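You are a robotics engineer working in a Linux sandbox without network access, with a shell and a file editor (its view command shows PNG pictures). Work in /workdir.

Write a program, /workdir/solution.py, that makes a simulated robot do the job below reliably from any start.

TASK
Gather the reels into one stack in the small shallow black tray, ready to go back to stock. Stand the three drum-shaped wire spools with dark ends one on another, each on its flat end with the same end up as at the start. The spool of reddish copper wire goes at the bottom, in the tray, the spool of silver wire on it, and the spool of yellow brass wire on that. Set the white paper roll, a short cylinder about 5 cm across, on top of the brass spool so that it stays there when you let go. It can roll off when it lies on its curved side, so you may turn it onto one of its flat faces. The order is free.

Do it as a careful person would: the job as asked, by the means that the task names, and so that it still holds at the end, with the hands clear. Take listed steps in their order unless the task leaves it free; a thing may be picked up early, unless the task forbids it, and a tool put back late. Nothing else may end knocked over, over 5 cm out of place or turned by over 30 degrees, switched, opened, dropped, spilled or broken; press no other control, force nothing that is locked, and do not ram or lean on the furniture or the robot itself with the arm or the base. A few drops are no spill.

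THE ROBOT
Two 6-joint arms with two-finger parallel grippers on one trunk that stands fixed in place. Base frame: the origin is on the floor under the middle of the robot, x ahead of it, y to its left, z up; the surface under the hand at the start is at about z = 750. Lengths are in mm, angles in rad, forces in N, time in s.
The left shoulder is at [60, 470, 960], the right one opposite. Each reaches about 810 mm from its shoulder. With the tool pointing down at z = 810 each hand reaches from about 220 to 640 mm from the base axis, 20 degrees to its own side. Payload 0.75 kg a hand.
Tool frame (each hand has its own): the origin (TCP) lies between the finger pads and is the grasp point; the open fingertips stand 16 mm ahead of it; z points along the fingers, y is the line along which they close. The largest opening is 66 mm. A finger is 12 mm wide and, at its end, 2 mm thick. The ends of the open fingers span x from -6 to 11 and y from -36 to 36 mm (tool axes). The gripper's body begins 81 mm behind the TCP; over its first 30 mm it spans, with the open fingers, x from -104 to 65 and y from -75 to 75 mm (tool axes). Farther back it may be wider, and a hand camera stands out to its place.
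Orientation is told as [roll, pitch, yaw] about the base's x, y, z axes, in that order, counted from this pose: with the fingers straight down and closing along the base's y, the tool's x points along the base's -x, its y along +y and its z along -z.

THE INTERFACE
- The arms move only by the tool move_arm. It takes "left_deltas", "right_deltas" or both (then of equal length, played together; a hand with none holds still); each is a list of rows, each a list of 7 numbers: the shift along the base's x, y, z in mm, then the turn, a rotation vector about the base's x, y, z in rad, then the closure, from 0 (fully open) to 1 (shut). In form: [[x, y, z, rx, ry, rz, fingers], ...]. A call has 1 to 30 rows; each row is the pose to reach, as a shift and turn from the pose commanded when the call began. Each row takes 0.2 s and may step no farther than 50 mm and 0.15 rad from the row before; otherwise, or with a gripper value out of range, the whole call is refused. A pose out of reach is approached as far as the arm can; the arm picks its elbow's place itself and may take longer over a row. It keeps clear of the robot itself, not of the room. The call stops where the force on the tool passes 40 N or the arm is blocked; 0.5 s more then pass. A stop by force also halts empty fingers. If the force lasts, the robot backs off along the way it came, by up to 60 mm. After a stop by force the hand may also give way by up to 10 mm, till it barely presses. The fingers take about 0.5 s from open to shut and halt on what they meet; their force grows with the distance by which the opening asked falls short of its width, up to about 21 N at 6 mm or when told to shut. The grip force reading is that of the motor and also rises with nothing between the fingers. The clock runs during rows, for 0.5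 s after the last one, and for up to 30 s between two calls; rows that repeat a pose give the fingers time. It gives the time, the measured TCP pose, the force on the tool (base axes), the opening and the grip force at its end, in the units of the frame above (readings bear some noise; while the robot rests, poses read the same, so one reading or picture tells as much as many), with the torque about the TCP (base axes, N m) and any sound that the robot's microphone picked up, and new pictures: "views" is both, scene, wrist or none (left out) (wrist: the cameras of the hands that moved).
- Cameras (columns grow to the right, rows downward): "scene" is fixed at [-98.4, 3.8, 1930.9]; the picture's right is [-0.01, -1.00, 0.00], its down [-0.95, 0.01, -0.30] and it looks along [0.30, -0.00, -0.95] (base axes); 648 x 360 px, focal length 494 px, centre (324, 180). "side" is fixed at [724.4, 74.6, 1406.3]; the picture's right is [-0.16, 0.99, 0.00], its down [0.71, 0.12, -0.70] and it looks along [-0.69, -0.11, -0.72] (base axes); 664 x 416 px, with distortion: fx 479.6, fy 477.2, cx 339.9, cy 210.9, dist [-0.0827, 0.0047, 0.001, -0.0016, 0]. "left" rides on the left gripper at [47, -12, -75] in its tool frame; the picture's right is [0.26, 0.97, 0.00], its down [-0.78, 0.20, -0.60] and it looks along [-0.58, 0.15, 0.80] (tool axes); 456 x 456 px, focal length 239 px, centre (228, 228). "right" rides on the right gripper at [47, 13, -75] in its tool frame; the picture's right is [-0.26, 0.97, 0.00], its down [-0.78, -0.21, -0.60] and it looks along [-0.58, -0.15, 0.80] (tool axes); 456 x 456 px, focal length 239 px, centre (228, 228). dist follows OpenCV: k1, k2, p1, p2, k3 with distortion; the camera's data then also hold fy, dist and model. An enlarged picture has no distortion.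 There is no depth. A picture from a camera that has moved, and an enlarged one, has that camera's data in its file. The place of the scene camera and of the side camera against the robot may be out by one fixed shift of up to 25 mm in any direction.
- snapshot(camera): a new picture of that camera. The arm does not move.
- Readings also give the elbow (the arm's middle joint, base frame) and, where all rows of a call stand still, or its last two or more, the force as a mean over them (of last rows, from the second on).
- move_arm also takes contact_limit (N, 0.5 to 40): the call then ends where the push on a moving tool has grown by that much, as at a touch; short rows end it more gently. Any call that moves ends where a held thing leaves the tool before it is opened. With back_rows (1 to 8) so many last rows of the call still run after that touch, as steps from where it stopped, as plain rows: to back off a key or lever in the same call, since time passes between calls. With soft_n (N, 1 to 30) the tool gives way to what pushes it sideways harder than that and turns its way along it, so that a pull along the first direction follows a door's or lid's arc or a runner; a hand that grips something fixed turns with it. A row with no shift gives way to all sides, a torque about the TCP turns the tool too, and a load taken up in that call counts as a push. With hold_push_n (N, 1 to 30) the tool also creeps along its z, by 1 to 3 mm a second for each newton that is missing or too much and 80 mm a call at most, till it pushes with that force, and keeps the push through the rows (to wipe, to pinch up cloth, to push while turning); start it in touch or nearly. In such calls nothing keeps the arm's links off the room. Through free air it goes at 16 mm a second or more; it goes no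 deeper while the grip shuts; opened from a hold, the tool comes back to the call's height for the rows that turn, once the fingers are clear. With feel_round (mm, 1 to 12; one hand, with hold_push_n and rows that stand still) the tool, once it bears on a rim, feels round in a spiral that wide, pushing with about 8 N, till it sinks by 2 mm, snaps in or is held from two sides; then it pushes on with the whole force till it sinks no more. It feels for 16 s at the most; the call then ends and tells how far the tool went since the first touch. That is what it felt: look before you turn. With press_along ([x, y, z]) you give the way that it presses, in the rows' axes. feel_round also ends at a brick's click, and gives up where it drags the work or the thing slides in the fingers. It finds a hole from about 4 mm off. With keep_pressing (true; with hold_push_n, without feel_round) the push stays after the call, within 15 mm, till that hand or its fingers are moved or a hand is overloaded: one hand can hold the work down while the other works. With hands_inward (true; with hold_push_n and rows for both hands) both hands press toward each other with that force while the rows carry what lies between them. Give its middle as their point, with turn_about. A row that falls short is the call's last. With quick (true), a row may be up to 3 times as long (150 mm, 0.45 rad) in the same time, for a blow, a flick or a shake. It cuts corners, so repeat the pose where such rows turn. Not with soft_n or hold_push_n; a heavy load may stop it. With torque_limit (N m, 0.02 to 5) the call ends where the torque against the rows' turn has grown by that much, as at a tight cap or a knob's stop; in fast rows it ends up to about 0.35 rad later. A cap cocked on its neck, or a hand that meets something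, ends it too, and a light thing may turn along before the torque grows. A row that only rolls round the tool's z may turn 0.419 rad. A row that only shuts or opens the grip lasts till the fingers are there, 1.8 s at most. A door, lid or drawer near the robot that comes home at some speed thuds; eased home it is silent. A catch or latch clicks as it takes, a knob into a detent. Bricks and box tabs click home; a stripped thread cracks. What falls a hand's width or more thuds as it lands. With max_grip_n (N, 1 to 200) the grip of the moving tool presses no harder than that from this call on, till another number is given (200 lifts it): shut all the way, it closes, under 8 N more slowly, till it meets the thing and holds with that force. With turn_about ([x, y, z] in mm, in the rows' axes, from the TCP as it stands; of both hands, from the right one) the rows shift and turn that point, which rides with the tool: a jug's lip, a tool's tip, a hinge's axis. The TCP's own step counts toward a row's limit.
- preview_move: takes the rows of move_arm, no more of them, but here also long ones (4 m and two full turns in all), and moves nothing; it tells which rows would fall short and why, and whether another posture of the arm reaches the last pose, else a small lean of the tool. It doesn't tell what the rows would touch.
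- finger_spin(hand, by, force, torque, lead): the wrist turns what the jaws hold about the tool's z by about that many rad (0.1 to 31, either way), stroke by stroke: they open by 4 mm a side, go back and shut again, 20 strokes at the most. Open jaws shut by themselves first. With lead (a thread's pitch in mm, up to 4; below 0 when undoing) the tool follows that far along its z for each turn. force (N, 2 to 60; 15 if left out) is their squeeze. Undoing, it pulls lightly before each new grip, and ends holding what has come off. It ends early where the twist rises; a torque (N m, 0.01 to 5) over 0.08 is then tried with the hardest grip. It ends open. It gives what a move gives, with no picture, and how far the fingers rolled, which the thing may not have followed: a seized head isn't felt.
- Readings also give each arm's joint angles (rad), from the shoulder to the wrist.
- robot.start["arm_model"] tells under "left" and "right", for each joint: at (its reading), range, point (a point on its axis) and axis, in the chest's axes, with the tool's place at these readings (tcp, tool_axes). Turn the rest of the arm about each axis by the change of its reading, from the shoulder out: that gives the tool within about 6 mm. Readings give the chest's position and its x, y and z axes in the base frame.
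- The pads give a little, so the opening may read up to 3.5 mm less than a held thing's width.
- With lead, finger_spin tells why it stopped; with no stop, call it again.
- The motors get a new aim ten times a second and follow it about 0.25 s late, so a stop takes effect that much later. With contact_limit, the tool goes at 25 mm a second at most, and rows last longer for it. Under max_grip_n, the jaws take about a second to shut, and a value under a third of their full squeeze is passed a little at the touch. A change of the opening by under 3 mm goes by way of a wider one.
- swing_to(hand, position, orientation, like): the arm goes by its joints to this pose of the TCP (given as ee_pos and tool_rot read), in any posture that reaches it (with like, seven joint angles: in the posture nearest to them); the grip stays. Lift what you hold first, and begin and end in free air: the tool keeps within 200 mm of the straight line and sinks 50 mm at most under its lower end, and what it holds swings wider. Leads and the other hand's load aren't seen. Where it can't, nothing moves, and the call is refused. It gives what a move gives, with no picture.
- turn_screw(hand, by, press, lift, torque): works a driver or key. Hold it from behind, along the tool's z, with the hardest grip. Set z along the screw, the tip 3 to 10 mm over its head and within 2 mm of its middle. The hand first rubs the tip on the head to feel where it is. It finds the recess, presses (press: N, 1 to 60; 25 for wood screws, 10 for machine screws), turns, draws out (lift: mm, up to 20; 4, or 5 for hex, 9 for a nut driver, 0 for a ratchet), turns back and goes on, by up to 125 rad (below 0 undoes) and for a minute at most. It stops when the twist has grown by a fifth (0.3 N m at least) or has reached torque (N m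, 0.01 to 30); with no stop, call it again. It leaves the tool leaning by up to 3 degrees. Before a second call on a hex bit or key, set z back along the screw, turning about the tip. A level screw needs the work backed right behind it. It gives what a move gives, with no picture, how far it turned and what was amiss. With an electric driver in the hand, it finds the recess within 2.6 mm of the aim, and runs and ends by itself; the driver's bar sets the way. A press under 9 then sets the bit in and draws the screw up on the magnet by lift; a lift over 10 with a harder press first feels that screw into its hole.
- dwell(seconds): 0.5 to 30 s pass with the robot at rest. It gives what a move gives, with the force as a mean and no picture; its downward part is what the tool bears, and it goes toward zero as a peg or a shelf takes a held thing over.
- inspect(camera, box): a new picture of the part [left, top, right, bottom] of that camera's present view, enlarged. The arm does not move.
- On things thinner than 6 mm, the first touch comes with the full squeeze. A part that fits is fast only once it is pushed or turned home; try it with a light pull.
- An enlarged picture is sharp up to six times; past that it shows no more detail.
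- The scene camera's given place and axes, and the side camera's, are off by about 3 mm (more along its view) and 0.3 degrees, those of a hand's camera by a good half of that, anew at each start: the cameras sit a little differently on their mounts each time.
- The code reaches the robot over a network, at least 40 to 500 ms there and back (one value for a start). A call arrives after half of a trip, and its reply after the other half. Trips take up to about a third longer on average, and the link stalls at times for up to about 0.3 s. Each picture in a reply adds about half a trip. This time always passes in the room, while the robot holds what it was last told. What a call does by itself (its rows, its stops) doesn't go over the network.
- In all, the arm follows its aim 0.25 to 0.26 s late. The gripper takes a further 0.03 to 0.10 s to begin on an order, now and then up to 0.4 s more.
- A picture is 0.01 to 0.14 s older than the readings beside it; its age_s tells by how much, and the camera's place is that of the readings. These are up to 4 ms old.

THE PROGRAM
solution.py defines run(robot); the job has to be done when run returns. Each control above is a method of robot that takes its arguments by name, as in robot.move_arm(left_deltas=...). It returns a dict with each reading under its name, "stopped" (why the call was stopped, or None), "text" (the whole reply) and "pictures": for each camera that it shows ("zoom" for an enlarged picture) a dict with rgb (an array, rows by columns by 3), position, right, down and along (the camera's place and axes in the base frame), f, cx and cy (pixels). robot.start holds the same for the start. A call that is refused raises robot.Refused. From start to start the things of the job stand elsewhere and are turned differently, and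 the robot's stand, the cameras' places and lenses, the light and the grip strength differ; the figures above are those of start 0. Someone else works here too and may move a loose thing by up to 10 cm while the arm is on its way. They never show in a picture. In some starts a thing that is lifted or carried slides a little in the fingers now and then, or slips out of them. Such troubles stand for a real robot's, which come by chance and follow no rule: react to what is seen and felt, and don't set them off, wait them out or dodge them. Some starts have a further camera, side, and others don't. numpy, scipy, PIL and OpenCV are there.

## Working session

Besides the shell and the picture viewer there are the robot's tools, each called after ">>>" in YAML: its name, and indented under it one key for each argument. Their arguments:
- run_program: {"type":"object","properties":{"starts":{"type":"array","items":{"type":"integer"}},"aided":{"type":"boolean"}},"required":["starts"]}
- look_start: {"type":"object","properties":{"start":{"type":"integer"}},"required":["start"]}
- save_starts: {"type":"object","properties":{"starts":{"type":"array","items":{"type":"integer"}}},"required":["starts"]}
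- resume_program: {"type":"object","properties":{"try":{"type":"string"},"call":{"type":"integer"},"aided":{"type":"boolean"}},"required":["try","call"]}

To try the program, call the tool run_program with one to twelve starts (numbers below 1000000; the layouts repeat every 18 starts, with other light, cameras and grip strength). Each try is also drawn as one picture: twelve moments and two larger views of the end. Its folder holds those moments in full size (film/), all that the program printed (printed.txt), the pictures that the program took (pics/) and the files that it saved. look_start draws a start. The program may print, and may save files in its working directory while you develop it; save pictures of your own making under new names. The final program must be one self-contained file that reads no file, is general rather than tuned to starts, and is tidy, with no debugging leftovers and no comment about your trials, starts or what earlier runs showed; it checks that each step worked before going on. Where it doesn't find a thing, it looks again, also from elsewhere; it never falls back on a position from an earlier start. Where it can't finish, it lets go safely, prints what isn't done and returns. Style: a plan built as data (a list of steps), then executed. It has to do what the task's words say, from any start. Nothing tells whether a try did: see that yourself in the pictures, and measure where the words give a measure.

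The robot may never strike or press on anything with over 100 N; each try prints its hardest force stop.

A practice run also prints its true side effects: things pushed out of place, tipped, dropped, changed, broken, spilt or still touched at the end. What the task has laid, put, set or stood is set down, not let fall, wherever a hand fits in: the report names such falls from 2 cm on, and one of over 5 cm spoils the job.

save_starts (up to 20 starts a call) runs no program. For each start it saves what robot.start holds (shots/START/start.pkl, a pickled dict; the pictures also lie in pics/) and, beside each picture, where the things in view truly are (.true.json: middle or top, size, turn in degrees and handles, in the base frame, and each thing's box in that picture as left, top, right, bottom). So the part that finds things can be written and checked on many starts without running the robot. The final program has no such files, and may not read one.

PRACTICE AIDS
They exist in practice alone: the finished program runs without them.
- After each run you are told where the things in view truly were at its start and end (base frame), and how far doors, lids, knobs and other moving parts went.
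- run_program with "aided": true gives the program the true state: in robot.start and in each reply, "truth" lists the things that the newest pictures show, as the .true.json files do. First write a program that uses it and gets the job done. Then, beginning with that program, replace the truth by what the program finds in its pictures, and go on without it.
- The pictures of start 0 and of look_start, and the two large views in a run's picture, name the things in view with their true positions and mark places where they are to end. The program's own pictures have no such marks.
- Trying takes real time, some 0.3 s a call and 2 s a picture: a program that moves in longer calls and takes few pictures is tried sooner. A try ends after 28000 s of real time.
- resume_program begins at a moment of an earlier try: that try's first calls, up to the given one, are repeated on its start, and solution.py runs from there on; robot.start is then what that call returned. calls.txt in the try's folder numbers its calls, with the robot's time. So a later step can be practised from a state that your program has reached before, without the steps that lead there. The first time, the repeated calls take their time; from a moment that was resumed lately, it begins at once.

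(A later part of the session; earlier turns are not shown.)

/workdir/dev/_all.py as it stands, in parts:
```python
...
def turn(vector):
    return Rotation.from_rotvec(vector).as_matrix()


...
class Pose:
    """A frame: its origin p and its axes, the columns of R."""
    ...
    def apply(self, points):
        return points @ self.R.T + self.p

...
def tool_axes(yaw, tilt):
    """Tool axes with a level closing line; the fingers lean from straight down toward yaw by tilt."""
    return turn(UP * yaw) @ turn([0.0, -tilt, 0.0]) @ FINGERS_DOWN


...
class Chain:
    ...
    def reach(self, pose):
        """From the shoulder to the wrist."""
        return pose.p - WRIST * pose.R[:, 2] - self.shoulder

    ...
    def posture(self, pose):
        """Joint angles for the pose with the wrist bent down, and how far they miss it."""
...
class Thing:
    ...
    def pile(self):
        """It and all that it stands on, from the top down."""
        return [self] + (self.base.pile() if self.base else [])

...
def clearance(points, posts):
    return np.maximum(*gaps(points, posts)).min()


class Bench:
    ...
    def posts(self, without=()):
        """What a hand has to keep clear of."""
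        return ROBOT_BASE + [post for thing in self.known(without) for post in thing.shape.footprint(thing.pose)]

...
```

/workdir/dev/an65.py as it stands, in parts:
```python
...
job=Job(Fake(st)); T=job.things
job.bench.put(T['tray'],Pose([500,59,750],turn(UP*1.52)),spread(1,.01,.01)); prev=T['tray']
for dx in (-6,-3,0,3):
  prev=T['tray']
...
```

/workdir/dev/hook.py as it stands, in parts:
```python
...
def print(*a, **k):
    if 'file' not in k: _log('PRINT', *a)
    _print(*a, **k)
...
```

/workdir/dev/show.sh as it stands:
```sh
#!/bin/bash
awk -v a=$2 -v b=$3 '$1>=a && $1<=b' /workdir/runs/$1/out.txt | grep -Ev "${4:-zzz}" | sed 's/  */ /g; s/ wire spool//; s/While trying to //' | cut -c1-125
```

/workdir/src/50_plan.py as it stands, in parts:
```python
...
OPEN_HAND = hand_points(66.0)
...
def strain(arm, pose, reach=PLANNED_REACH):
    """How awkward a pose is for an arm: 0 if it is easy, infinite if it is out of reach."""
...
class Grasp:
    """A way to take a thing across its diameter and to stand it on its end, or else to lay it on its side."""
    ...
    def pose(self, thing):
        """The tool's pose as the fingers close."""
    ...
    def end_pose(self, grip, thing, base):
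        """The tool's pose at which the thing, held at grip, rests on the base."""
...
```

>>> run_program:
  starts: [112,130,148,117,118,119,120,121,122,123,124,125]
  aided: true

```text
start 112: the program ran to its end; ended at 317 s after 175 calls; force stops 0; side effects: none; picture: runs/022_start112/film.png
truly, at the start (base frame, mm): copper wire spool middle [387.0, 120.0, 763.0], turned 129.0 degrees; black tray top [505.0, 59.0, 754.0], turned 87.0 degrees; silver wire spool middle [343.0, -59.0, 763.0], turned 73.0 degrees; brass wire spool middle [433.0, 285.0, 763.0], turned 52.0 degrees; tag roll middle [475.0, -215.0, 775.0], turned -41.0 degrees; malachite wrapped pendant middle [570.0, 365.0, 754.0], turned -90.0 degrees; coin middle [572.0, 138.0, 751.0], turned -90.0 degrees; box lid middle [645.0, 415.0, 797.0], turned -90.0 degrees; black tray middle [505.0, 59.0, 758.0], turned 87.0 degrees; gift box middle [645.0, 415.0, 773.0], turned -90.0 degrees; coin middle [598.0, 115.0, 751.0], turned -20.0 degrees; bench scale tare button middle [599.0, -45.0, 769.0], slid to -0.0 (shut 0.0, open 2.0); coin middle [626.0, 142.0, 751.0], turned 50.0 degrees; cash box key middle [591.0, -259.0, 796.0], turned to 0.0 degrees (shut 0.0, open 90.0); rubber stamp middle [685.0, 155.0, 789.0], turned 0.0 degrees; order card middle [705.0, 265.0, 751.0], turned -90.0 degrees
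truly, at the end (base frame, mm): copper wire spool middle [507.0, 58.0, 767.0], turned 116.0 degrees; black tray top [505.0, 59.0, 754.0], turned 87.0 degrees; silver wire spool middle [508.0, 56.0, 793.0], turned 92.0 degrees; brass wire spool middle [508.0, 57.0, 819.0], turned 20.0 degrees; tag roll middle [509.0, 57.0, 852.0], turned -169.0 degrees; malachite wrapped pendant middle [570.0, 365.0, 754.0], turned -90.0 degrees; rose quartz wrapped pendant middle [570.0, 480.0, 754.0], turned -90.0 degrees; cash box key middle [591.0, -259.0, 796.0], turned to 0.0 degrees (shut 0.0, open 90.0); garnet wrapped pendant middle [576.0, 509.0, 754.0], turned -90.0 degrees; box lid middle [645.0, 415.0, 797.0], turned -90.0 degrees; gift box middle [645.0, 415.0, 773.0], turned -90.0 degrees; lid of the cash box middle [662.0, -255.0, 828.0], turned to -0.0 degrees (shut 0.0, open 100.0); turquoise wrapped pendant middle [572.0, 627.0, 754.0], turned -90.0 degrees; water jug middle [660.0, 565.0, 822.0], turned 110.0 degrees; cash box middle [658.0, -255.0, 777.0], turned -90.0 degrees
truly, parts that move: bench scale tare button slides from 0 (shut) to 2 (open) mm: -0 at the start, -0 to -0 on the way, -0 at the end; cash box key turns from 0 (shut) to 90 (open) degrees: 0 at the start, 0 to 0 on the way, 0 at the end; lid of the cash box turns from 0 (shut) to 100 (open) degrees: -0 at the start, -0 to -0 on the way, -0 at the end; turntable switch turns from -12 (shut) to 12 (open) degrees: -12 at the start, -12 to -12 on the way, -12 at the end
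While trying to stand the roll on the brass spool: the roll sits badly in the fingers.
While trying to stand the roll on the brass spool: the roll sits badly in the fingers.
The stack stands in the tray.

start 130: the program ran to its end; ended at 253 s after 125 calls; force stops 0; side effects: none; picture: runs/022_start130/film.png
truly, at the start (base frame, mm): copper wire spool middle [387.0, 120.0, 763.0], turned 129.0 degrees; black tray top [505.0, 59.0, 754.0], turned 87.0 degrees; silver wire spool middle [343.0, -59.0, 763.0], turned 73.0 degrees; brass wire spool middle [433.0, 285.0, 763.0], turned 53.0 degrees; tag roll middle [475.0, -215.0, 775.0], turned -41.0 degrees; malachite wrapped pendant middle [570.0, 365.0, 754.0], turned -90.0 degrees; box lid middle [645.0, 415.0, 797.0], turned -90.0 degrees; rose quartz wrapped pendant middle [570.0, 480.0, 754.0], turned -90.0 degrees; gift box middle [645.0, 415.0, 773.0], turned -90.0 degrees; garnet wrapped pendant middle [576.0, 509.0, 754.0], turned -90.0 degrees; black tray middle [505.0, 59.0, 758.0], turned 87.0 degrees; cash box key middle [591.0, -259.0, 796.0], turned to 0.0 degrees (shut 0.0, open 90.0); bench scale tare button middle [599.0, -45.0, 769.0], slid to -0.0 (shut 0.0, open 2.0); coin middle [572.0, 138.0, 751.0], turned -90.0 degrees; water jug middle [660.0, 565.0, 822.0], turned 110.0 degrees; order card middle [705.0, 265.0, 751.0], turned -90.0 degrees
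truly, at the end (base frame, mm): copper wire spool middle [506.0, 59.0, 767.0], turned 116.0 degrees; black tray top [505.0, 59.0, 754.0], turned 87.0 degrees; silver wire spool middle [508.0, 58.0, 793.0], turned 92.0 degrees; brass wire spool middle [509.0, 56.0, 819.0], turned -16.0 degrees; tag roll middle [508.0, 57.0, 852.0], turned 159.0 degrees; malachite wrapped pendant middle [570.0, 365.0, 754.0], turned -90.0 degrees; rose quartz wrapped pendant middle [570.0, 480.0, 754.0], turned -90.0 degrees; cash box key middle [591.0, -259.0, 796.0], turned to 0.0 degrees (shut 0.0, open 90.0); garnet wrapped pendant middle [576.0, 509.0, 754.0], turned -90.0 degrees; box lid middle [645.0, 415.0, 797.0], turned -90.0 degrees; gift box middle [645.0, 415.0, 773.0], turned -90.0 degrees; lid of the cash box middle [662.0, -255.0, 828.0], turned to -0.0 degrees (shut 0.0, open 100.0); turquoise wrapped pendant middle [572.0, 628.0, 754.0], turned -90.0 degrees; water jug middle [660.0, 565.0, 822.0], turned 110.0 degrees; coin middle [572.0, 138.0, 751.0], turned -90.0 degrees
truly, parts that move: cash box key turns from 0 (shut) to 90 (open) degrees: 0 at the start, 0 to 0 on the way, 0 at the end; bench scale tare button slides from 0 (shut) to 2 (open) mm: -0 at the start, -0 to -0 on the way, -0 at the end; lid of the cash box turns from 0 (shut) to 100 (open) degrees: -0 at the start, -0 to -0 on the way, -0 at the end; turntable switch turns from -12 (shut) to 12 (open) degrees: -12 at the start, -12 to -12 on the way, -12 at the end
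The stack stands in the tray.

start 148: the program ran to its end; ended at 237 s after 135 calls; force stops 0; side effects: none; picture: runs/022_start148/film.png
truly, at the start (base frame, mm): copper wire spool middle [387.0, 120.0, 763.0], turned 129.0 degrees; black tray top [505.0, 59.0, 754.0], turned 87.0 degrees; silver wire spool middle [343.0, -59.0, 763.0], turned 73.0 degrees; brass wire spool middle [433.0, 285.0, 763.0], turned 53.0 degrees; tag roll middle [475.0, -215.0, 775.0], turned -41.0 degrees; malachite wrapped pendant middle [570.0, 365.0, 754.0], turned -90.0 degrees; box lid middle [645.0, 415.0, 797.0], turned -90.0 degrees; rose quartz wrapped pendant middle [570.0, 480.0, 754.0], turned -90.0 degrees; gift box middle [645.0, 415.0, 773.0], turned -90.0 degrees; garnet wrapped pendant middle [576.0, 509.0, 754.0], turned -90.0 degrees; water jug middle [660.0, 565.0, 822.0], turned 110.0 degrees; coin middle [572.0, 138.0, 751.0], turned -90.0 degrees; order card middle [705.0, 265.0, 751.0], turned -90.0 degrees; coin middle [626.0, 142.0, 751.0], turned 50.0 degrees; black tray middle [505.0, 59.0, 758.0], turned 87.0 degrees; turquoise wrapped pendant middle [572.0, 628.0, 754.0], turned -90.0 degrees
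truly, at the end (base frame, mm): copper wire spool middle [507.0, 59.0, 767.0], turned 116.0 degrees; black tray top [505.0, 59.0, 754.0], turned 87.0 degrees; silver wire spool middle [507.0, 57.0, 793.0], turned 92.0 degrees; brass wire spool middle [508.0, 57.0, 819.0], turned 11.0 degrees; tag roll middle [508.0, 59.0, 852.0], turned 167.0 degrees; malachite wrapped pendant middle [570.0, 365.0, 754.0], turned -90.0 degrees; rose quartz wrapped pendant middle [570.0, 480.0, 754.0], turned -90.0 degrees; cash box key middle [591.0, -259.0, 796.0], turned to 0.0 degrees (shut 0.0, open 90.0); garnet wrapped pendant middle [576.0, 509.0, 754.0], turned -90.0 degrees; box lid middle [645.0, 415.0, 797.0], turned -90.0 degrees; gift box middle [645.0, 415.0, 773.0], turned -90.0 degrees; lid of the cash box middle [662.0, -255.0, 828.0], turned to -0.0 degrees (shut 0.0, open 100.0); turquoise wrapped pendant middle [572.0, 628.0, 754.0], turned -90.0 degrees; water jug middle [660.0, 565.0, 822.0], turned 110.0 degrees; coin middle [572.0, 138.0, 751.0], turned -90.0 degrees
truly, parts that move: bench scale tare button slides from 0 (shut) to 2 (open) mm: -0 at the start, -0 to -0 on the way, -0 at the end; cash box key turns from 0 (shut) to 90 (open) degrees: 0 at the start, 0 to 0 on the way, 0 at the end; lid of the cash box turns from 0 (shut) to 100 (open) degrees: -0 at the start, -0 to -0 on the way, -0 at the end; turntable switch turns from -12 (shut) to 12 (open) degrees: -12 at the start, -12 to -12 on the way, -12 at the end
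While trying to stand the brass spool on the silver spool: the brass spool is not where it was.
The stack stands in the tray.

start 117: the program ran to its end; ended at 253 s after 129 calls; force stops 0; side effects: none; picture: runs/022_start117/film.png
truly, at the start (base frame, mm): copper wire spool middle [233.0, 89.0, 763.0], turned 2.0 degrees; black tray top [391.0, 33.0, 754.0], turned -73.0 degrees; silver wire spool middle [222.0, -124.0, 763.0], turned -40.0 degrees; brass wire spool middle [294.0, 175.0, 763.0], turned 153.0 degrees; tag roll middle [235.0, -262.0, 775.0], turned -31.0 degrees; black tray middle [391.0, 33.0, 758.0], turned -73.0 degrees; bench scale tare button middle [499.0, -195.0, 769.0], slid to -0.0 (shut 0.0, open 2.0); coin middle [472.0, -12.0, 751.0], turned -90.0 degrees; coin middle [498.0, -35.0, 751.0], turned -20.0 degrees; coin middle [526.0, -8.0, 751.0], turned 50.0 degrees; bench scale middle [585.0, -140.0, 759.0], turned -90.0 degrees; malachite wrapped pendant middle [470.0, 215.0, 754.0], turned -90.0 degrees; rubber stamp middle [585.0, 5.0, 789.0], turned 0.0 degrees; box lid middle [545.0, 265.0, 797.0], turned -90.0 degrees; rose quartz wrapped pendant middle [470.0, 330.0, 754.0], turned -90.0 degrees; gift box middle [545.0, 265.0, 773.0], turned -90.0 degrees
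truly, at the end (base frame, mm): copper wire spool middle [391.0, 31.0, 767.0], turned -173.0 degrees; black tray top [391.0, 33.0, 754.0], turned -73.0 degrees; silver wire spool middle [392.0, 33.0, 793.0], turned -134.0 degrees; brass wire spool middle [391.0, 34.0, 819.0], turned 152.0 degrees; tag roll middle [391.0, 34.0, 852.0], turned 102.0 degrees; cash box key middle [491.0, -409.0, 796.0], turned to 0.0 degrees (shut 0.0, open 90.0); garnet wrapped pendant middle [476.0, 359.0, 754.0], turned -90.0 degrees; rose quartz wrapped pendant middle [470.0, 330.0, 754.0], turned -90.0 degrees; turquoise wrapped pendant middle [472.0, 478.0, 754.0], turned -90.0 degrees; lid of the cash box middle [562.0, -405.0, 828.0], turned to -0.0 degrees (shut 0.0, open 100.0); water jug middle [560.0, 415.0, 822.0], turned 110.0 degrees; jewellery brush middle [490.0, 560.0, 767.0], turned -90.0 degrees; box lid middle [545.0, 265.0, 797.0], turned -90.0 degrees; malachite wrapped pendant middle [470.0, 215.0, 754.0], turned -90.0 degrees; cash box middle [558.0, -405.0, 777.0], turned -90.0 degrees; gift box middle [545.0, 265.0, 773.0], turned -90.0 degrees
truly, parts that move: bench scale tare button slides from 0 (shut) to 2 (open) mm: -0 at the start, -0 to -0 on the way, -0 at the end; lid of the cash box turns from 0 (shut) to 100 (open) degrees: -0 at the start, -0 to -0 on the way, -0 at the end; turntable switch turns from -12 (shut) to 12 (open) degrees: -12 at the start, -12 to -12 on the way, -12 at the end; cash box key turns from 0 (shut) to 90 (open) degrees: 0 at the start, 0 to 0 on the way, 0 at the end
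The stack stands in the tray.

start 118: the program ran to its end; ended at 280 s after 136 calls; force stops 0; side effects: none; picture: runs/022_start118/film.png
truly, at the start (base frame, mm): copper wire spool middle [324.0, 27.0, 763.0], turned -179.0 degrees; black tray top [448.0, -20.0, 754.0], turned -73.0 degrees; silver wire spool middle [352.0, -226.0, 763.0], turned -157.0 degrees; brass wire spool middle [408.0, 133.0, 763.0], turned 171.0 degrees; tag roll middle [463.0, -216.0, 775.0], turned 96.0 degrees; cash box key middle [541.0, -359.0, 796.0], turned to 0.0 degrees (shut 0.0, open 90.0); lid of the cash box middle [612.0, -355.0, 828.0], turned to -0.0 degrees (shut 0.0, open 100.0); bench scale tare button middle [549.0, -145.0, 769.0], slid to -0.0 (shut 0.0, open 2.0); black tray middle [448.0, -20.0, 758.0], turned -73.0 degrees; coin middle [522.0, 38.0, 751.0], turned -90.0 degrees; cash box middle [608.0, -355.0, 777.0], turned -90.0 degrees; coin middle [548.0, 15.0, 751.0], turned -20.0 degrees; coin middle [576.0, 42.0, 751.0], turned 50.0 degrees; malachite wrapped pendant middle [520.0, 265.0, 754.0], turned -90.0 degrees; bench scale middle [635.0, -90.0, 759.0], turned -90.0 degrees; rubber stamp middle [635.0, 55.0, 789.0], turned 0.0 degrees
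truly, at the end (base frame, mm): copper wire spool middle [450.0, -17.0, 767.0], turned 112.0 degrees; black tray top [448.0, -20.0, 754.0], turned -73.0 degrees; silver wire spool middle [450.0, -16.0, 793.0], turned -96.0 degrees; brass wire spool middle [451.0, -17.0, 819.0], turned 129.0 degrees; tag roll middle [451.0, -17.0, 852.0], turned 41.0 degrees; cash box key middle [541.0, -359.0, 796.0], turned to 0.0 degrees (shut 0.0, open 90.0); rose quartz wrapped pendant middle [520.0, 380.0, 754.0], turned -90.0 degrees; garnet wrapped pendant middle [526.0, 409.0, 754.0], turned -90.0 degrees; lid of the cash box middle [612.0, -355.0, 828.0], turned to -0.0 degrees (shut 0.0, open 100.0); turquoise wrapped pendant middle [522.0, 527.0, 754.0], turned -90.0 degrees; malachite wrapped pendant middle [520.0, 265.0, 754.0], turned -90.0 degrees; water jug middle [610.0, 465.0, 822.0], turned 110.0 degrees; box lid middle [595.0, 315.0, 797.0], turned -90.0 degrees; gift box middle [595.0, 315.0, 773.0], turned -90.0 degrees; cash box middle [608.0, -355.0, 777.0], turned -90.0 degrees; jewellery brush middle [540.0, 610.0, 767.0], turned -90.0 degrees
truly, parts that move: cash box key turns from 0 (shut) to 90 (open) degrees: 0 at the start, 0 to 0 on the way, 0 at the end; lid of the cash box turns from 0 (shut) to 100 (open) degrees: -0 at the start, -0 to -0 on the way, -0 at the end; bench scale tare button slides from 0 (shut) to 2 (open) mm: -0 at the start, -0 to -0 on the way, -0 at the end; turntable switch turns from -12 (shut) to 12 (open) degrees: -12 at the start, -12 to -12 on the way, -12 at the end
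While trying to stand the copper spool on the tray: the copper spool is not where it was.
The stack stands in the tray.

start 119: the program ran to its end; ended at 257 s after 141 calls; force stops 0; side effects: none; picture: runs/022_start119/film.png
truly, at the start (base frame, mm): copper wire spool middle [287.0, 97.0, 763.0], turned 16.0 degrees; black tray top [456.0, 26.0, 754.0], turned -79.0 degrees; silver wire spool middle [386.0, -111.0, 763.0], turned -152.0 degrees; brass wire spool middle [411.0, 225.0, 763.0], turned 90.0 degrees; tag roll middle [465.0, -302.0, 775.0], turned -154.0 degrees; black tray middle [456.0, 26.0, 758.0], turned -79.0 degrees; malachite wrapped pendant middle [520.0, 265.0, 754.0], turned -90.0 degrees; bench scale tare button middle [549.0, -145.0, 769.0], slid to -0.0 (shut 0.0, open 2.0); coin middle [522.0, 38.0, 751.0], turned -90.0 degrees; box lid middle [595.0, 315.0, 797.0], turned -90.0 degrees; coin middle [548.0, 15.0, 751.0], turned -20.0 degrees; rose quartz wrapped pendant middle [520.0, 380.0, 754.0], turned -90.0 degrees; coin middle [576.0, 42.0, 751.0], turned 50.0 degrees; gift box middle [595.0, 315.0, 773.0], turned -90.0 degrees
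truly, at the end (base frame, mm): copper wire spool middle [457.0, 27.0, 767.0], turned 28.0 degrees; black tray top [456.0, 26.0, 754.0], turned -79.0 degrees; silver wire spool middle [459.0, 27.0, 793.0], turned -114.0 degrees; brass wire spool middle [459.0, 26.0, 819.0], turned 37.0 degrees; tag roll middle [459.0, 27.0, 852.0], turned 166.0 degrees; cash box key middle [541.0, -359.0, 796.0], turned to 0.0 degrees (shut 0.0, open 90.0); rose quartz wrapped pendant middle [520.0, 380.0, 754.0], turned -90.0 degrees; garnet wrapped pendant middle [526.0, 409.0, 754.0], turned -90.0 degrees; lid of the cash box middle [612.0, -355.0, 828.0], turned to -0.0 degrees (shut 0.0, open 100.0); turquoise wrapped pendant middle [522.0, 528.0, 754.0], turned -90.0 degrees; malachite wrapped pendant middle [520.0, 265.0, 754.0], turned -90.0 degrees; water jug middle [610.0, 465.0, 822.0], turned 110.0 degrees; box lid middle [595.0, 315.0, 797.0], turned -90.0 degrees; cash box middle [608.0, -355.0, 777.0], turned -90.0 degrees; gift box middle [595.0, 315.0, 773.0], turned -90.0 degrees; jewellery brush middle [540.0, 610.0, 767.0], turned -90.0 degrees
truly, parts that move: bench scale tare button slides from 0 (shut) to 2 (open) mm: -0 at the start, -0 to -0 on the way, -0 at the end; cash box key turns from 0 (shut) to 90 (open) degrees: 0 at the start, 0 to 0 on the way, 0 at the end; lid of the cash box turns from 0 (shut) to 100 (open) degrees: -0 at the start, -0 to -0 on the way, -0 at the end; turntable switch turns from -12 (shut) to 12 (open) degrees: -12 at the start, -12 to -12 on the way, -12 at the end
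While trying to stand the brass spool on the silver spool: the brass spool is not where it was.
The stack stands in the tray.

start 120: the program ran to its end; ended at 285 s after 135 calls; force stops 0; side effects: none; picture: runs/022_start120/film.png
truly, at the start (base frame, mm): copper wire spool middle [343.0, 11.0, 763.0], turned -105.0 degrees; black tray top [437.0, -63.0, 754.0], turned -90.0 degrees; silver wire spool middle [298.0, -119.0, 763.0], turned 11.0 degrees; brass wire spool middle [379.0, 205.0, 763.0], turned -142.0 degrees; tag roll middle [419.0, -206.0, 775.0], turned -71.0 degrees; black tray middle [437.0, -63.0, 758.0], turned -90.0 degrees; bench scale tare button middle [549.0, -195.0, 769.0], slid to -0.0 (shut 0.0, open 2.0); malachite wrapped pendant middle [520.0, 215.0, 754.0], turned -90.0 degrees; coin middle [522.0, -12.0, 751.0], turned -90.0 degrees; coin middle [548.0, -35.0, 751.0], turned -20.0 degrees; box lid middle [595.0, 265.0, 797.0], turned -90.0 degrees; coin middle [576.0, -8.0, 751.0], turned 50.0 degrees; rose quartz wrapped pendant middle [520.0, 330.0, 754.0], turned -90.0 degrees; gift box middle [595.0, 265.0, 773.0], turned -90.0 degrees; bench scale middle [635.0, -140.0, 759.0], turned -90.0 degrees; garnet wrapped pendant middle [526.0, 359.0, 754.0], turned -90.0 degrees
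truly, at the end (base frame, mm): copper wire spool middle [438.0, -63.0, 767.0], turned -136.0 degrees; black tray top [437.0, -63.0, 754.0], turned -90.0 degrees; silver wire spool middle [439.0, -62.0, 793.0], turned -14.0 degrees; brass wire spool middle [440.0, -63.0, 819.0], turned 170.0 degrees; tag roll middle [440.0, -63.0, 852.0], turned -73.0 degrees; cash box key middle [541.0, -409.0, 796.0], turned to 0.0 degrees (shut 0.0, open 90.0); garnet wrapped pendant middle [526.0, 359.0, 754.0], turned -90.0 degrees; rose quartz wrapped pendant middle [520.0, 330.0, 754.0], turned -90.0 degrees; turquoise wrapped pendant middle [522.0, 477.0, 754.0], turned -90.0 degrees; lid of the cash box middle [612.0, -405.0, 828.0], turned to -0.0 degrees (shut 0.0, open 100.0); water jug middle [610.0, 415.0, 822.0], turned 110.0 degrees; jewellery brush middle [540.0, 560.0, 767.0], turned -90.0 degrees; malachite wrapped pendant middle [520.0, 215.0, 754.0], turned -90.0 degrees; cash box middle [608.0, -405.0, 777.0], turned -90.0 degrees; box lid middle [595.0, 265.0, 797.0], turned -90.0 degrees; bench scale tare button middle [549.0, -195.0, 769.0], slid to -0.0 (shut 0.0, open 2.0)
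truly, parts that move: bench scale tare button slides from 0 (shut) to 2 (open) mm: -0 at the start, -0 to -0 on the way, -0 at the end; cash box key turns from 0 (shut) to 90 (open) degrees: 0 at the start, 0 to 0 on the way, 0 at the end; lid of the cash box turns from 0 (shut) to 100 (open) degrees: -0 at the start, -0 to -0 on the way, -0 at the end; turntable switch turns from -12 (shut) to 12 (open) degrees: -12 at the start, -12 to -12 on the way, -12 at the end
While trying to stand the copper spool on the tray: the copper spool is not where it was.
The stack stands in the tray.

start 121: the program ran to its end; ended at 276 s after 135 calls; force stops 0; side effects: none; picture: runs/022_start121/film.png
truly, at the start (base frame, mm): copper wire spool middle [322.0, 147.0, 763.0], turned 127.0 degrees; black tray top [412.0, -22.0, 754.0], turned -87.0 degrees; silver wire spool middle [297.0, -74.0, 763.0], turned -49.0 degrees; brass wire spool middle [386.0, 254.0, 763.0], turned -124.0 degrees; tag roll middle [320.0, -266.0, 775.0], turned 10.0 degrees; black tray middle [412.0, -22.0, 758.0], turned -87.0 degrees; bench scale tare button middle [549.0, -145.0, 769.0], slid to -0.0 (shut 0.0, open 2.0); box lid middle [595.0, 315.0, 797.0], turned -90.0 degrees; malachite wrapped pendant middle [520.0, 265.0, 754.0], turned -90.0 degrees; rose quartz wrapped pendant middle [520.0, 380.0, 754.0], turned -90.0 degrees; coin middle [522.0, 38.0, 751.0], turned -90.0 degrees; gift box middle [595.0, 315.0, 773.0], turned -90.0 degrees; garnet wrapped pendant middle [526.0, 409.0, 754.0], turned -90.0 degrees; coin middle [548.0, 15.0, 751.0], turned -20.0 degrees; water jug middle [610.0, 465.0, 822.0], turned 110.0 degrees; coin middle [576.0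, 42.0, 751.0], turned 50.0 degrees
truly, at the end (base frame, mm): copper wire spool middle [413.0, -22.0, 767.0], turned 107.0 degrees; black tray top [412.0, -22.0, 754.0], turned -87.0 degrees; silver wire spool middle [415.0, -21.0, 793.0], turned -40.0 degrees; brass wire spool middle [415.0, -22.0, 819.0], turned -161.0 degrees; tag roll middle [417.0, -21.0, 852.0], turned -138.0 degrees; cash box key middle [541.0, -359.0, 796.0], turned to 0.0 degrees (shut 0.0, open 90.0); rose quartz wrapped pendant middle [520.0, 380.0, 754.0], turned -90.0 degrees; garnet wrapped pendant middle [526.0, 409.0, 754.0], turned -90.0 degrees; turquoise wrapped pendant middle [522.0, 527.0, 754.0], turned -90.0 degrees; lid of the cash box middle [612.0, -355.0, 828.0], turned to -0.0 degrees (shut 0.0, open 100.0); malachite wrapped pendant middle [520.0, 265.0, 754.0], turned -90.0 degrees; water jug middle [610.0, 465.0, 822.0], turned 110.0 degrees; box lid middle [595.0, 315.0, 797.0], turned -90.0 degrees; gift box middle [595.0, 315.0, 773.0], turned -90.0 degrees; cash box middle [608.0, -355.0, 777.0], turned -90.0 degrees; jewellery brush middle [540.0, 610.0, 767.0], turned -90.0 degrees
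truly, parts that move: bench scale tare button slides from 0 (shut) to 2 (open) mm: -0 at the start, -0 to -0 on the way, -0 at the end; cash box key turns from 0 (shut) to 90 (open) degrees: 0 at the start, 0 to 0 on the way, 0 at the end; lid of the cash box turns from 0 (shut) to 100 (open) degrees: -0 at the start, -0 to -0 on the way, -0 at the end; turntable switch turns from -12 (shut) to 12 (open) degrees: -12 at the start, -12 to -12 on the way, -12 at the end
While trying to stand the roll on the brass spool: the roll is not where it was.
The stack stands in the tray.

start 122: the program ran to its end; ended at 253 s after 132 calls; force stops 0; side effects: none; picture: runs/022_start122/film.png
truly, at the start (base frame, mm): copper wire spool middle [309.0, 76.0, 763.0], turned -84.0 degrees; black tray top [381.0, -53.0, 754.0], turned -109.0 degrees; silver wire spool middle [228.0, -120.0, 763.0], turned 11.0 degrees; brass wire spool middle [362.0, 211.0, 763.0], turned -131.0 degrees; tag roll middle [296.0, -310.0, 775.0], turned -96.0 degrees; black tray middle [381.0, -53.0, 758.0], turned -109.0 degrees; coin middle [472.0, 38.0, 751.0], turned -90.0 degrees; bench scale tare button middle [499.0, -145.0, 769.0], slid to -0.0 (shut 0.0, open 2.0); coin middle [498.0, 15.0, 751.0], turned -20.0 degrees; malachite wrapped pendant middle [470.0, 265.0, 754.0], turned -90.0 degrees; coin middle [526.0, 42.0, 751.0], turned 50.0 degrees; rubber stamp middle [585.0, 55.0, 789.0], turned 0.0 degrees; cash box key middle [491.0, -359.0, 796.0], turned to 0.0 degrees (shut 0.0, open 90.0); box lid middle [545.0, 315.0, 797.0], turned -90.0 degrees; lid of the cash box middle [562.0, -355.0, 828.0], turned to -0.0 degrees (shut 0.0, open 100.0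); bench scale middle [585.0, -90.0, 759.0], turned -90.0 degrees
truly, at the end (base frame, mm): copper wire spool middle [383.0, -53.0, 767.0], turned -166.0 degrees; black tray top [381.0, -53.0, 754.0], turned -109.0 degrees; silver wire spool middle [385.0, -54.0, 793.0], turned 154.0 degrees; brass wire spool middle [385.0, -55.0, 819.0], turned -164.0 degrees; tag roll middle [385.0, -56.0, 852.0], turned 178.0 degrees; cash box key middle [491.0, -359.0, 796.0], turned to 0.0 degrees (shut 0.0, open 90.0); rose quartz wrapped pendant middle [470.0, 380.0, 754.0], turned -90.0 degrees; garnet wrapped pendant middle [476.0, 409.0, 754.0], turned -90.0 degrees; lid of the cash box middle [562.0, -355.0, 828.0], turned to -0.0 degrees (shut 0.0, open 100.0); water jug middle [560.0, 465.0, 822.0], turned 110.0 degrees; malachite wrapped pendant middle [470.0, 265.0, 754.0], turned -90.0 degrees; box lid middle [545.0, 315.0, 797.0], turned -90.0 degrees; gift box middle [545.0, 315.0, 773.0], turned -90.0 degrees; cash box middle [558.0, -355.0, 777.0], turned -90.0 degrees; bench scale tare button middle [499.0, -145.0, 769.0], slid to -0.0 (shut 0.0, open 2.0); black tray middle [381.0, -53.0, 758.0], turned -109.0 degrees
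truly, parts that move: bench scale tare button slides from 0 (shut) to 2 (open) mm: -0 at the start, -0 to -0 on the way, -0 at the end; cash box key turns from 0 (shut) to 90 (open) degrees: 0 at the start, 0 to 0 on the way, 0 at the end; lid of the cash box turns from 0 (shut) to 100 (open) degrees: -0 at the start, -0 to -0 on the way, -0 at the end; turntable switch turns from -12 (shut) to 12 (open) degrees: -12 at the start, -12 to -12 on the way, -12 at the end
The stack stands in the tray.

start 123: the program ran to its end; ended at 259 s after 138 calls; force stops 0; side effects: none; picture: runs/022_start123/film.png
truly, at the start (base frame, mm): copper wire spool middle [301.0, 120.0, 763.0], turned 39.0 degrees; black tray top [453.0, 19.0, 754.0], turned 96.0 degrees; silver wire spool middle [337.0, -92.0, 763.0], turned 129.0 degrees; brass wire spool middle [372.0, 265.0, 763.0], turned -81.0 degrees; tag roll middle [431.0, -296.0, 775.0], turned 101.0 degrees; black tray middle [453.0, 19.0, 758.0], turned 96.0 degrees; malachite wrapped pendant middle [520.0, 265.0, 754.0], turned -90.0 degrees; box lid middle [595.0, 315.0, 797.0], turned -90.0 degrees; rose quartz wrapped pendant middle [520.0, 380.0, 754.0], turned -90.0 degrees; bench scale tare button middle [549.0, -145.0, 769.0], slid to -0.0 (shut 0.0, open 2.0); coin middle [522.0, 38.0, 751.0], turned -90.0 degrees; gift box middle [595.0, 315.0, 773.0], turned -90.0 degrees; garnet wrapped pendant middle [526.0, 409.0, 754.0], turned -90.0 degrees; coin middle [548.0, 15.0, 751.0], turned -20.0 degrees; water jug middle [610.0, 465.0, 822.0], turned 110.0 degrees; coin middle [576.0, 42.0, 751.0], turned 50.0 degrees
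truly, at the end (base frame, mm): copper wire spool middle [455.0, 19.0, 767.0], turned 29.0 degrees; black tray top [453.0, 19.0, 754.0], turned 96.0 degrees; silver wire spool middle [456.0, 19.0, 793.0], turned 160.0 degrees; brass wire spool middle [457.0, 19.0, 819.0], turned -148.0 degrees; tag roll middle [455.0, 21.0, 852.0], turned -12.0 degrees; cash box key middle [541.0, -359.0, 796.0], turned to 0.0 degrees (shut 0.0, open 90.0); rose quartz wrapped pendant middle [520.0, 380.0, 754.0], turned -90.0 degrees; garnet wrapped pendant middle [526.0, 409.0, 754.0], turned -90.0 degrees; turquoise wrapped pendant middle [522.0, 527.0, 754.0], turned -90.0 degrees; malachite wrapped pendant middle [520.0, 265.0, 754.0], turned -90.0 degrees; lid of the cash box middle [612.0, -355.0, 828.0], turned to -0.0 degrees (shut 0.0, open 100.0); water jug middle [610.0, 465.0, 822.0], turned 110.0 degrees; box lid middle [595.0, 315.0, 797.0], turned -90.0 degrees; gift box middle [595.0, 315.0, 773.0], turned -90.0 degrees; jewellery brush middle [540.0, 610.0, 767.0], turned -90.0 degrees; cash box middle [608.0, -355.0, 777.0], turned -90.0 degrees
truly, parts that move: bench scale tare button slides from 0 (shut) to 2 (open) mm: -0 at the start, -0 to -0 on the way, -0 at the end; cash box key turns from 0 (shut) to 90 (open) degrees: 0 at the start, 0 to 0 on the way, 0 at the end; lid of the cash box turns from 0 (shut) to 100 (open) degrees: -0 at the start, -0 to -0 on the way, -0 at the end; turntable switch turns from -12 (shut) to 12 (open) degrees: -12 at the start, -12 to -12 on the way, -12 at the end
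While trying to stand the roll on the brass spool: the roll is not where it was.
The stack stands in the tray.

start 124: the program ran to its end; ended at 254 s after 124 calls; force stops 0; side effects: none; picture: runs/022_start124/film.png
truly, at the start (base frame, mm): copper wire spool middle [247.0, 21.0, 763.0], turned 173.0 degrees; black tray top [376.0, -23.0, 754.0], turned 108.0 degrees; silver wire spool middle [249.0, -136.0, 763.0], turned 74.0 degrees; brass wire spool middle [288.0, 140.0, 763.0], turned 172.0 degrees; tag roll middle [367.0, -255.0, 775.0], turned 74.0 degrees; black tray middle [376.0, -23.0, 758.0], turned 108.0 degrees; coin middle [472.0, 38.0, 751.0], turned -90.0 degrees; bench scale tare button middle [499.0, -145.0, 769.0], slid to -0.0 (shut 0.0, open 2.0); coin middle [498.0, 15.0, 751.0], turned -20.0 degrees; malachite wrapped pendant middle [470.0, 265.0, 754.0], turned -90.0 degrees; coin middle [526.0, 42.0, 751.0], turned 50.0 degrees; rubber stamp middle [585.0, 55.0, 789.0], turned 0.0 degrees; box lid middle [545.0, 315.0, 797.0], turned -90.0 degrees
truly, at the end (base frame, mm): copper wire spool middle [377.0, -22.0, 767.0], turned 73.0 degrees; black tray top [376.0, -23.0, 754.0], turned 108.0 degrees; silver wire spool middle [377.0, -22.0, 793.0], turned -52.0 degrees; brass wire spool middle [378.0, -21.0, 819.0], turned 134.0 degrees; tag roll middle [379.0, -22.0, 852.0], turned 176.0 degrees; cash box key middle [491.0, -359.0, 796.0], turned to 0.0 degrees (shut 0.0, open 90.0); rose quartz wrapped pendant middle [470.0, 380.0, 754.0], turned -90.0 degrees; garnet wrapped pendant middle [476.0, 409.0, 754.0], turned -90.0 degrees; lid of the cash box middle [562.0, -355.0, 828.0], turned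 to -0.0 degrees (shut 0.0, open 100.0); water jug middle [560.0, 465.0, 822.0], turned 110.0 degrees; malachite wrapped pendant middle [470.0, 265.0, 754.0], turned -90.0 degrees; box lid middle [545.0, 315.0, 797.0], turned -90.0 degrees; gift box middle [545.0, 315.0, 773.0], turned -90.0 degrees; cash box middle [558.0, -355.0, 777.0], turned -90.0 degrees; bench scale tare button middle [499.0, -145.0, 769.0], slid to -0.0 (shut 0.0, open 2.0); polish tin lid middle [578.0, 615.0, 771.0], turned -90.0 degrees
truly, parts that move: bench scale tare button slides from 0 (shut) to 2 (open) mm: -0 at the start, -0 to -0 on the way, -0 at the end; lid of the cash box turns from 0 (shut) to 100 (open) degrees: -0 at the start, -0 to -0 on the way, -0 at the end; cash box key turns from 0 (shut) to 90 (open) degrees: 0 at the start, 0 to 0 on the way, 0 at the end; turntable switch turns from -12 (shut) to 12 (open) degrees: -12 at the start, -12 to -12 on the way, -12 at the end
The stack stands in the tray.

start 125: the program ran to its end; ended at 291 s after 141 calls; force stops 0; side effects: none; picture: runs/022_start125/film.png
truly, at the start (base frame, mm): copper wire spool middle [244.0, 110.0, 763.0], turned -88.0 degrees; black tray top [398.0, 31.0, 754.0], turned 74.0 degrees; silver wire spool middle [233.0, -60.0, 763.0], turned 29.0 degrees; brass wire spool middle [273.0, 197.0, 763.0], turned 51.0 degrees; tag roll middle [239.0, -277.0, 775.0], turned 14.0 degrees; malachite wrapped pendant middle [470.0, 265.0, 754.0], turned -90.0 degrees; bench scale tare button middle [499.0, -145.0, 769.0], slid to -0.0 (shut 0.0, open 2.0); black tray middle [398.0, 31.0, 758.0], turned 74.0 degrees; box lid middle [545.0, 315.0, 797.0], turned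 -90.0 degrees; coin middle [472.0, 38.0, 751.0], turned -90.0 degrees; gift box middle [545.0, 315.0, 773.0], turned -90.0 degrees; coin middle [498.0, 15.0, 751.0], turned -20.0 degrees; rose quartz wrapped pendant middle [470.0, 380.0, 754.0], turned -90.0 degrees; coin middle [526.0, 42.0, 751.0], turned 50.0 degrees; garnet wrapped pendant middle [476.0, 409.0, 754.0], turned -90.0 degrees; rubber stamp middle [585.0, 55.0, 789.0], turned 0.0 degrees
truly, at the end (base frame, mm): copper wire spool middle [399.0, 32.0, 767.0], turned 61.0 degrees; black tray top [398.0, 31.0, 754.0], turned 74.0 degrees; silver wire spool middle [399.0, 32.0, 793.0], turned 151.0 degrees; brass wire spool middle [399.0, 31.0, 819.0], turned -3.0 degrees; tag roll middle [399.0, 32.0, 852.0], turned -25.0 degrees; cash box key middle [491.0, -359.0, 796.0], turned to 0.0 degrees (shut 0.0, open 90.0); rose quartz wrapped pendant middle [470.0, 380.0, 754.0], turned -90.0 degrees; garnet wrapped pendant middle [476.0, 409.0, 754.0], turned -90.0 degrees; lid of the cash box middle [562.0, -355.0, 828.0], turned to -0.0 degrees (shut 0.0, open 100.0); water jug middle [560.0, 465.0, 822.0], turned 110.0 degrees; turquoise wrapped pendant middle [472.0, 527.0, 754.0], turned -90.0 degrees; malachite wrapped pendant middle [470.0, 265.0, 754.0], turned -90.0 degrees; box lid middle [545.0, 315.0, 797.0], turned -90.0 degrees; gift box middle [545.0, 315.0, 773.0], turned -90.0 degrees; cash box middle [558.0, -355.0, 777.0], turned -90.0 degrees; jewellery brush middle [490.0, 610.0, 767.0], turned -90.0 degrees
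truly, parts that move: bench scale tare button slides from 0 (shut) to 2 (open) mm: -0 at the start, -0 to -0 on the way, -0 at the end; lid of the cash box turns from 0 (shut) to 100 (open) degrees: -0 at the start, -0 to -0 on the way, -0 at the end; cash box key turns from 0 (shut) to 90 (open) degrees: 0 at the start, 0 to 0 on the way, 0 at the end; turntable switch turns from -12 (shut) to 12 (open) degrees: -12 at the start, -12 to -12 on the way, -12 at the end
While trying to stand the brass spool on the silver spool: the brass spool is not where it was.
The stack stands in the tray.
```

```bash
cd /workdir && dev/show.sh 022_start112 150 420 | grep -E "PRINT|take |TRUTH tag|measure_grip|set_down|hand_over|set_fingers gap [45]|travel" | cut -c1-105 | sed 's/stand the roll on the brass spool: //' | head -32; for s in 148 118 119 120 121 123 125; do grep -B3 "not where" runs/022_start$s/out.txt | grep -oE "TRUTH \w+|sup [0-9.]+" | tr '\n' ' '; echo; done
```

```text
 155 travel l to [408 147 952] off [0.3 -0.2 -5.6] 0.3deg gap 65.9
 162 take right yaw 3.14 tilt 0.00 tip 1.6 roll
 166 travel r to [476 -218 869] off [0.1 -1.8 -0.7] 0.3deg gap 65.9
 174 set_fingers gap 46.2 grip 33.1 at [476.1 -219.1 773.0]
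 176 TRUTH tag roll [475.0, -216.0, 796.0] -41.0 1
 176 measure_grip [8.5 0.1 -2.3] axis [1.00 -0.00 0.01]
 182 TRUTH tag roll [452.0, -88.0, 796.0] 22.0 17
 187 TRUTH tag roll [427.0, 59.0, 890.0] -109.0 92
 187 travel r to [430 65 891] off [1.5 0.7 8.3] 0.8deg gap 43.9
 187 measure_grip [10.4 0.3 -11.8] axis [1.00 0.00 0.03]
 187 PRINT the roll sits badly in the fingers.
 187 set_down right 
 193 TRUTH tag roll [455.0, -112.0, 796.0] 20.0 7
 199 TRUTH tag roll [476.0, -213.0, 795.0] -41.0 2
 199 travel r to [478 -220 788] off [-0.1 1.6 -4.2] 0.4deg gap 43.9
 201 TRUTH tag roll [477.0, -212.0, 778.0] -41.0 2
 202 TRUTH tag roll [479.0, -211.0, 778.0] -41.0 2
 204 TRUTH tag roll [477.0, -214.0, 775.0] -41.0 11
 212 travel r to [364 -279 980] off [1.7 0.7 0.4] 0.5deg gap 65.9
 217 travel r to [361 -281 895] off [-2.1 -0.5 -0.9] 0.2deg gap 65.9
 221 travel r to [401 -63 916] off [0.5 -1.5 6.4] 0.5deg gap 65.9
 221 take right yaw 0.00 tilt 0.00 tip 1.6 roll
 230 travel r to [465 -208 869] off [-0.5 0.5 0.6] 0.4deg gap 65.9
 238 set_fingers gap 46.6 grip 32.5 at [466.6 -208.2 773.8]
 241 TRUTH tag roll [477.0, -214.0, 798.0] -41.0 12
 241 measure_grip [5.7 0.1 -1.2] axis [-1.00 0.00 0.00]
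 241 PRINT the roll sits badly in the fingers.
 241 set_down right 
 243 travel r to [468 -210 799] off [-0.9 0.2 -0.5] 0.3deg gap 46.6
 245 TRUTH tag roll [480.0, -215.0, 775.0] -41.0 11
 257 travel r to [363 -282 980] off [1.8 0.5 0.7] 0.6deg gap 65.9
 261 travel r to [363 -281 895] off [2.0 -0.4 -1.8] 0.3deg gap 65.9
TRUTH brass sup 0.17 
TRUTH copper sup 0.09 
TRUTH brass sup 0.09 
TRUTH copper sup 0.10 
TRUTH tag sup 0.14 
TRUTH tag sup 0.11 
TRUTH brass sup 0.11 
```

```bash
cd /workdir && cat >> dev/an65.py <<'EOF'
print('---')
g=Grasp(job.arms[1],0.0,0.0,math.pi/2,0.58); r=T['roll']; G0=g.grip(r)
for p,sw in (([8,0,0],0),([5.7,.1,-1.2],0),([5.7,.1,-1.2],.01),([5.7,.1,-1.2],-.01),([10.4,.3,-11.8],.03)):
    grip=Pose(p,turn([0,sw,0])@G0.R); pose=g.end_pose(grip,r,prev); pts=pose.apply(OPEN_HAND)
    print(p,sw,'lowest %.1f room %.1f'%(pts[:,2].min()-750,clearance(pts,job.bench.posts([r]+prev.pile()[:-1]))),'strain %.2f mid %.2f'%(strain(g.arm,pose,590),strain(g.arm,Pose(pose.p,tool_axes(g.end_yaw,.65)),590)), 'mid stretch %.1f'%np.linalg.norm(g.arm.chain.reach(Pose(pose.p,tool_axes(g.end_yaw,.65)))))
EOF
sed -i 's/for dx in (-6,-3,0,3)/for dx in (-3,)/' dev/an65.py; python3 dev/an65.py | sed -n '/---/,$p'; grep -hE " take .*tip -?1.6" runs/0[12]*/out.txt | awk '{print $7,$9,$10}' | sort | uniq -c
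```

```text
---
[8, 0, 0] 0 lowest 45.0 room 29.0 strain 0.94 mid 3.54 mid stretch 576.2
[5.7, 0.1, -1.2] 0 lowest 42.7 room 26.7 strain 0.98 mid 3.67 mid stretch 577.0
[5.7, 0.1, -1.2] 0.01 lowest 41.6 room 25.9 strain 1.00 mid 3.66 mid stretch 577.0
[5.7, 0.1, -1.2] -0.01 lowest 43.3 room 27.3 strain 0.96 mid 3.67 mid stretch 577.1
[10.4, 0.3, -11.8] 0.03 lowest 44.4 room 29.3 strain inf mid inf mid stretch 587.1
      8 -0.12 1.6 roll
      1 -0.25 1.6 brass
     13 -0.25 1.6 roll
      3 -0.25 1.6 silver
     28 -0.38 1.6 roll
      1 -0.50 1.6 brass
      6 -0.50 1.6 copper
      1 -0.50 1.6 silver
      7 -0.62 1.6 copper
      3 -0.62 1.6 roll
      4 -0.75 1.6 roll
      1 -0.75 1.6 silver
     21 0.00 1.6 roll
      3 0.30 -1.6 roll
      1 0.45 -1.6 roll
      1 0.60 -1.6 roll
```

```bash
cd /workdir && cat >> dev/an65.py <<'EOF'
print('+++'); np.set_printoptions(precision=2)
for p,sw in (([8,0,0],0),([5.7,.1,-1.2],0),([10.4,.3,-11.8],.03)):
  for yaw in (.28,.58,.88,1.18):
    g.end_yaw=yaw; grip=Pose(p,turn([0,sw,0])@G0.R); pose=g.end_pose(grip,r,prev); mid=Pose(pose.p,tool_axes(g.end_yaw,.65))
    print(p,yaw,*['%.0f q %s miss %.2f |'%(np.linalg.norm(g.arm.chain.reach(x)),*g.arm.chain.posture(x)) for x in (pose,mid)])
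EOF
python3 dev/an65.py | sed -n '/+++/,$p'
```

```text
+++
[8, 0, 0] 0.28 543 q [ 1.08  1.11  1.11 -2.1   0.98  2.38] miss 0.01 | 594 q [ 0.99  1.08  0.58 -0.48  1.01  0.87] miss 0.00 |
[8, 0, 0] 0.58 510 q [ 0.99  1.01  1.34 -2.59  0.85  2.75] miss 0.00 | 576 q [ 0.93  0.96  0.82 -0.31  0.76  0.51] miss 0.01 |
[8, 0, 0] 0.88 498 q [ 0.87  0.98  1.41  3.13  0.81 -3.13] miss 0.00 | 570 q [ 0.87  0.93  0.89  0.01  0.68 -0.01] miss 0.00 |
[8, 0, 0] 1.18 511 q [ 0.75  1.01  1.33  2.56  0.86 -2.74] miss 0.01 | 577 q [ 0.81  0.97  0.82  0.32  0.77 -0.53] miss 0.01 |
[5.7, 0.1, -1.2] 0.28 544 q [ 1.08  1.11  1.1  -2.1   0.98  2.38] miss 0.01 | 595 q [ 0.99  1.09  0.57 -0.48  1.01  0.87] miss 0.00 |
[5.7, 0.1, -1.2] 0.58 511 q [ 0.99  1.02  1.33 -2.59  0.85  2.76] miss 0.00 | 577 q [ 0.93  0.97  0.81 -0.31  0.76  0.51] miss 0.01 |
[5.7, 0.1, -1.2] 0.88 500 q [ 0.87  0.99  1.4   3.13  0.81 -3.13] miss 0.00 | 571 q [ 0.87  0.94  0.88  0.01  0.68 -0.01] miss 0.00 |
[5.7, 0.1, -1.2] 1.18 512 q [ 0.75  1.02  1.32  2.56  0.86 -2.74] miss 0.01 | 578 q [ 0.81  0.97  0.81  0.32  0.77 -0.53] miss 0.01 |
[10.4, 0.3, -11.8] 0.28 552 q [ 1.07  1.14  1.05 -2.12  0.98  2.37] miss 0.02 | 603 q [ 0.97  1.18  0.38 -0.45  1.1   0.8 ] miss 0.00 |
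[10.4, 0.3, -11.8] 0.58 521 q [ 0.98  1.04  1.27 -2.6   0.85  2.75] miss 0.00 | 587 q [ 0.93  1.02  0.69 -0.28  0.83  0.47] miss 0.00 |
[10.4, 0.3, -11.8] 0.88 510 q [ 0.87  1.02  1.33  3.13  0.81 -3.13] miss 0.00 | 582 q [ 0.87  0.99  0.76  0.01  0.74 -0.01] miss 0.01 |
[10.4, 0.3, -11.8] 1.18 522 q [ 0.76  1.05  1.26  2.57  0.85 -2.73] miss 0.01 | 588 q [ 0.82  1.03  0.68  0.29  0.84 -0.5 ] miss 0.00 |
```

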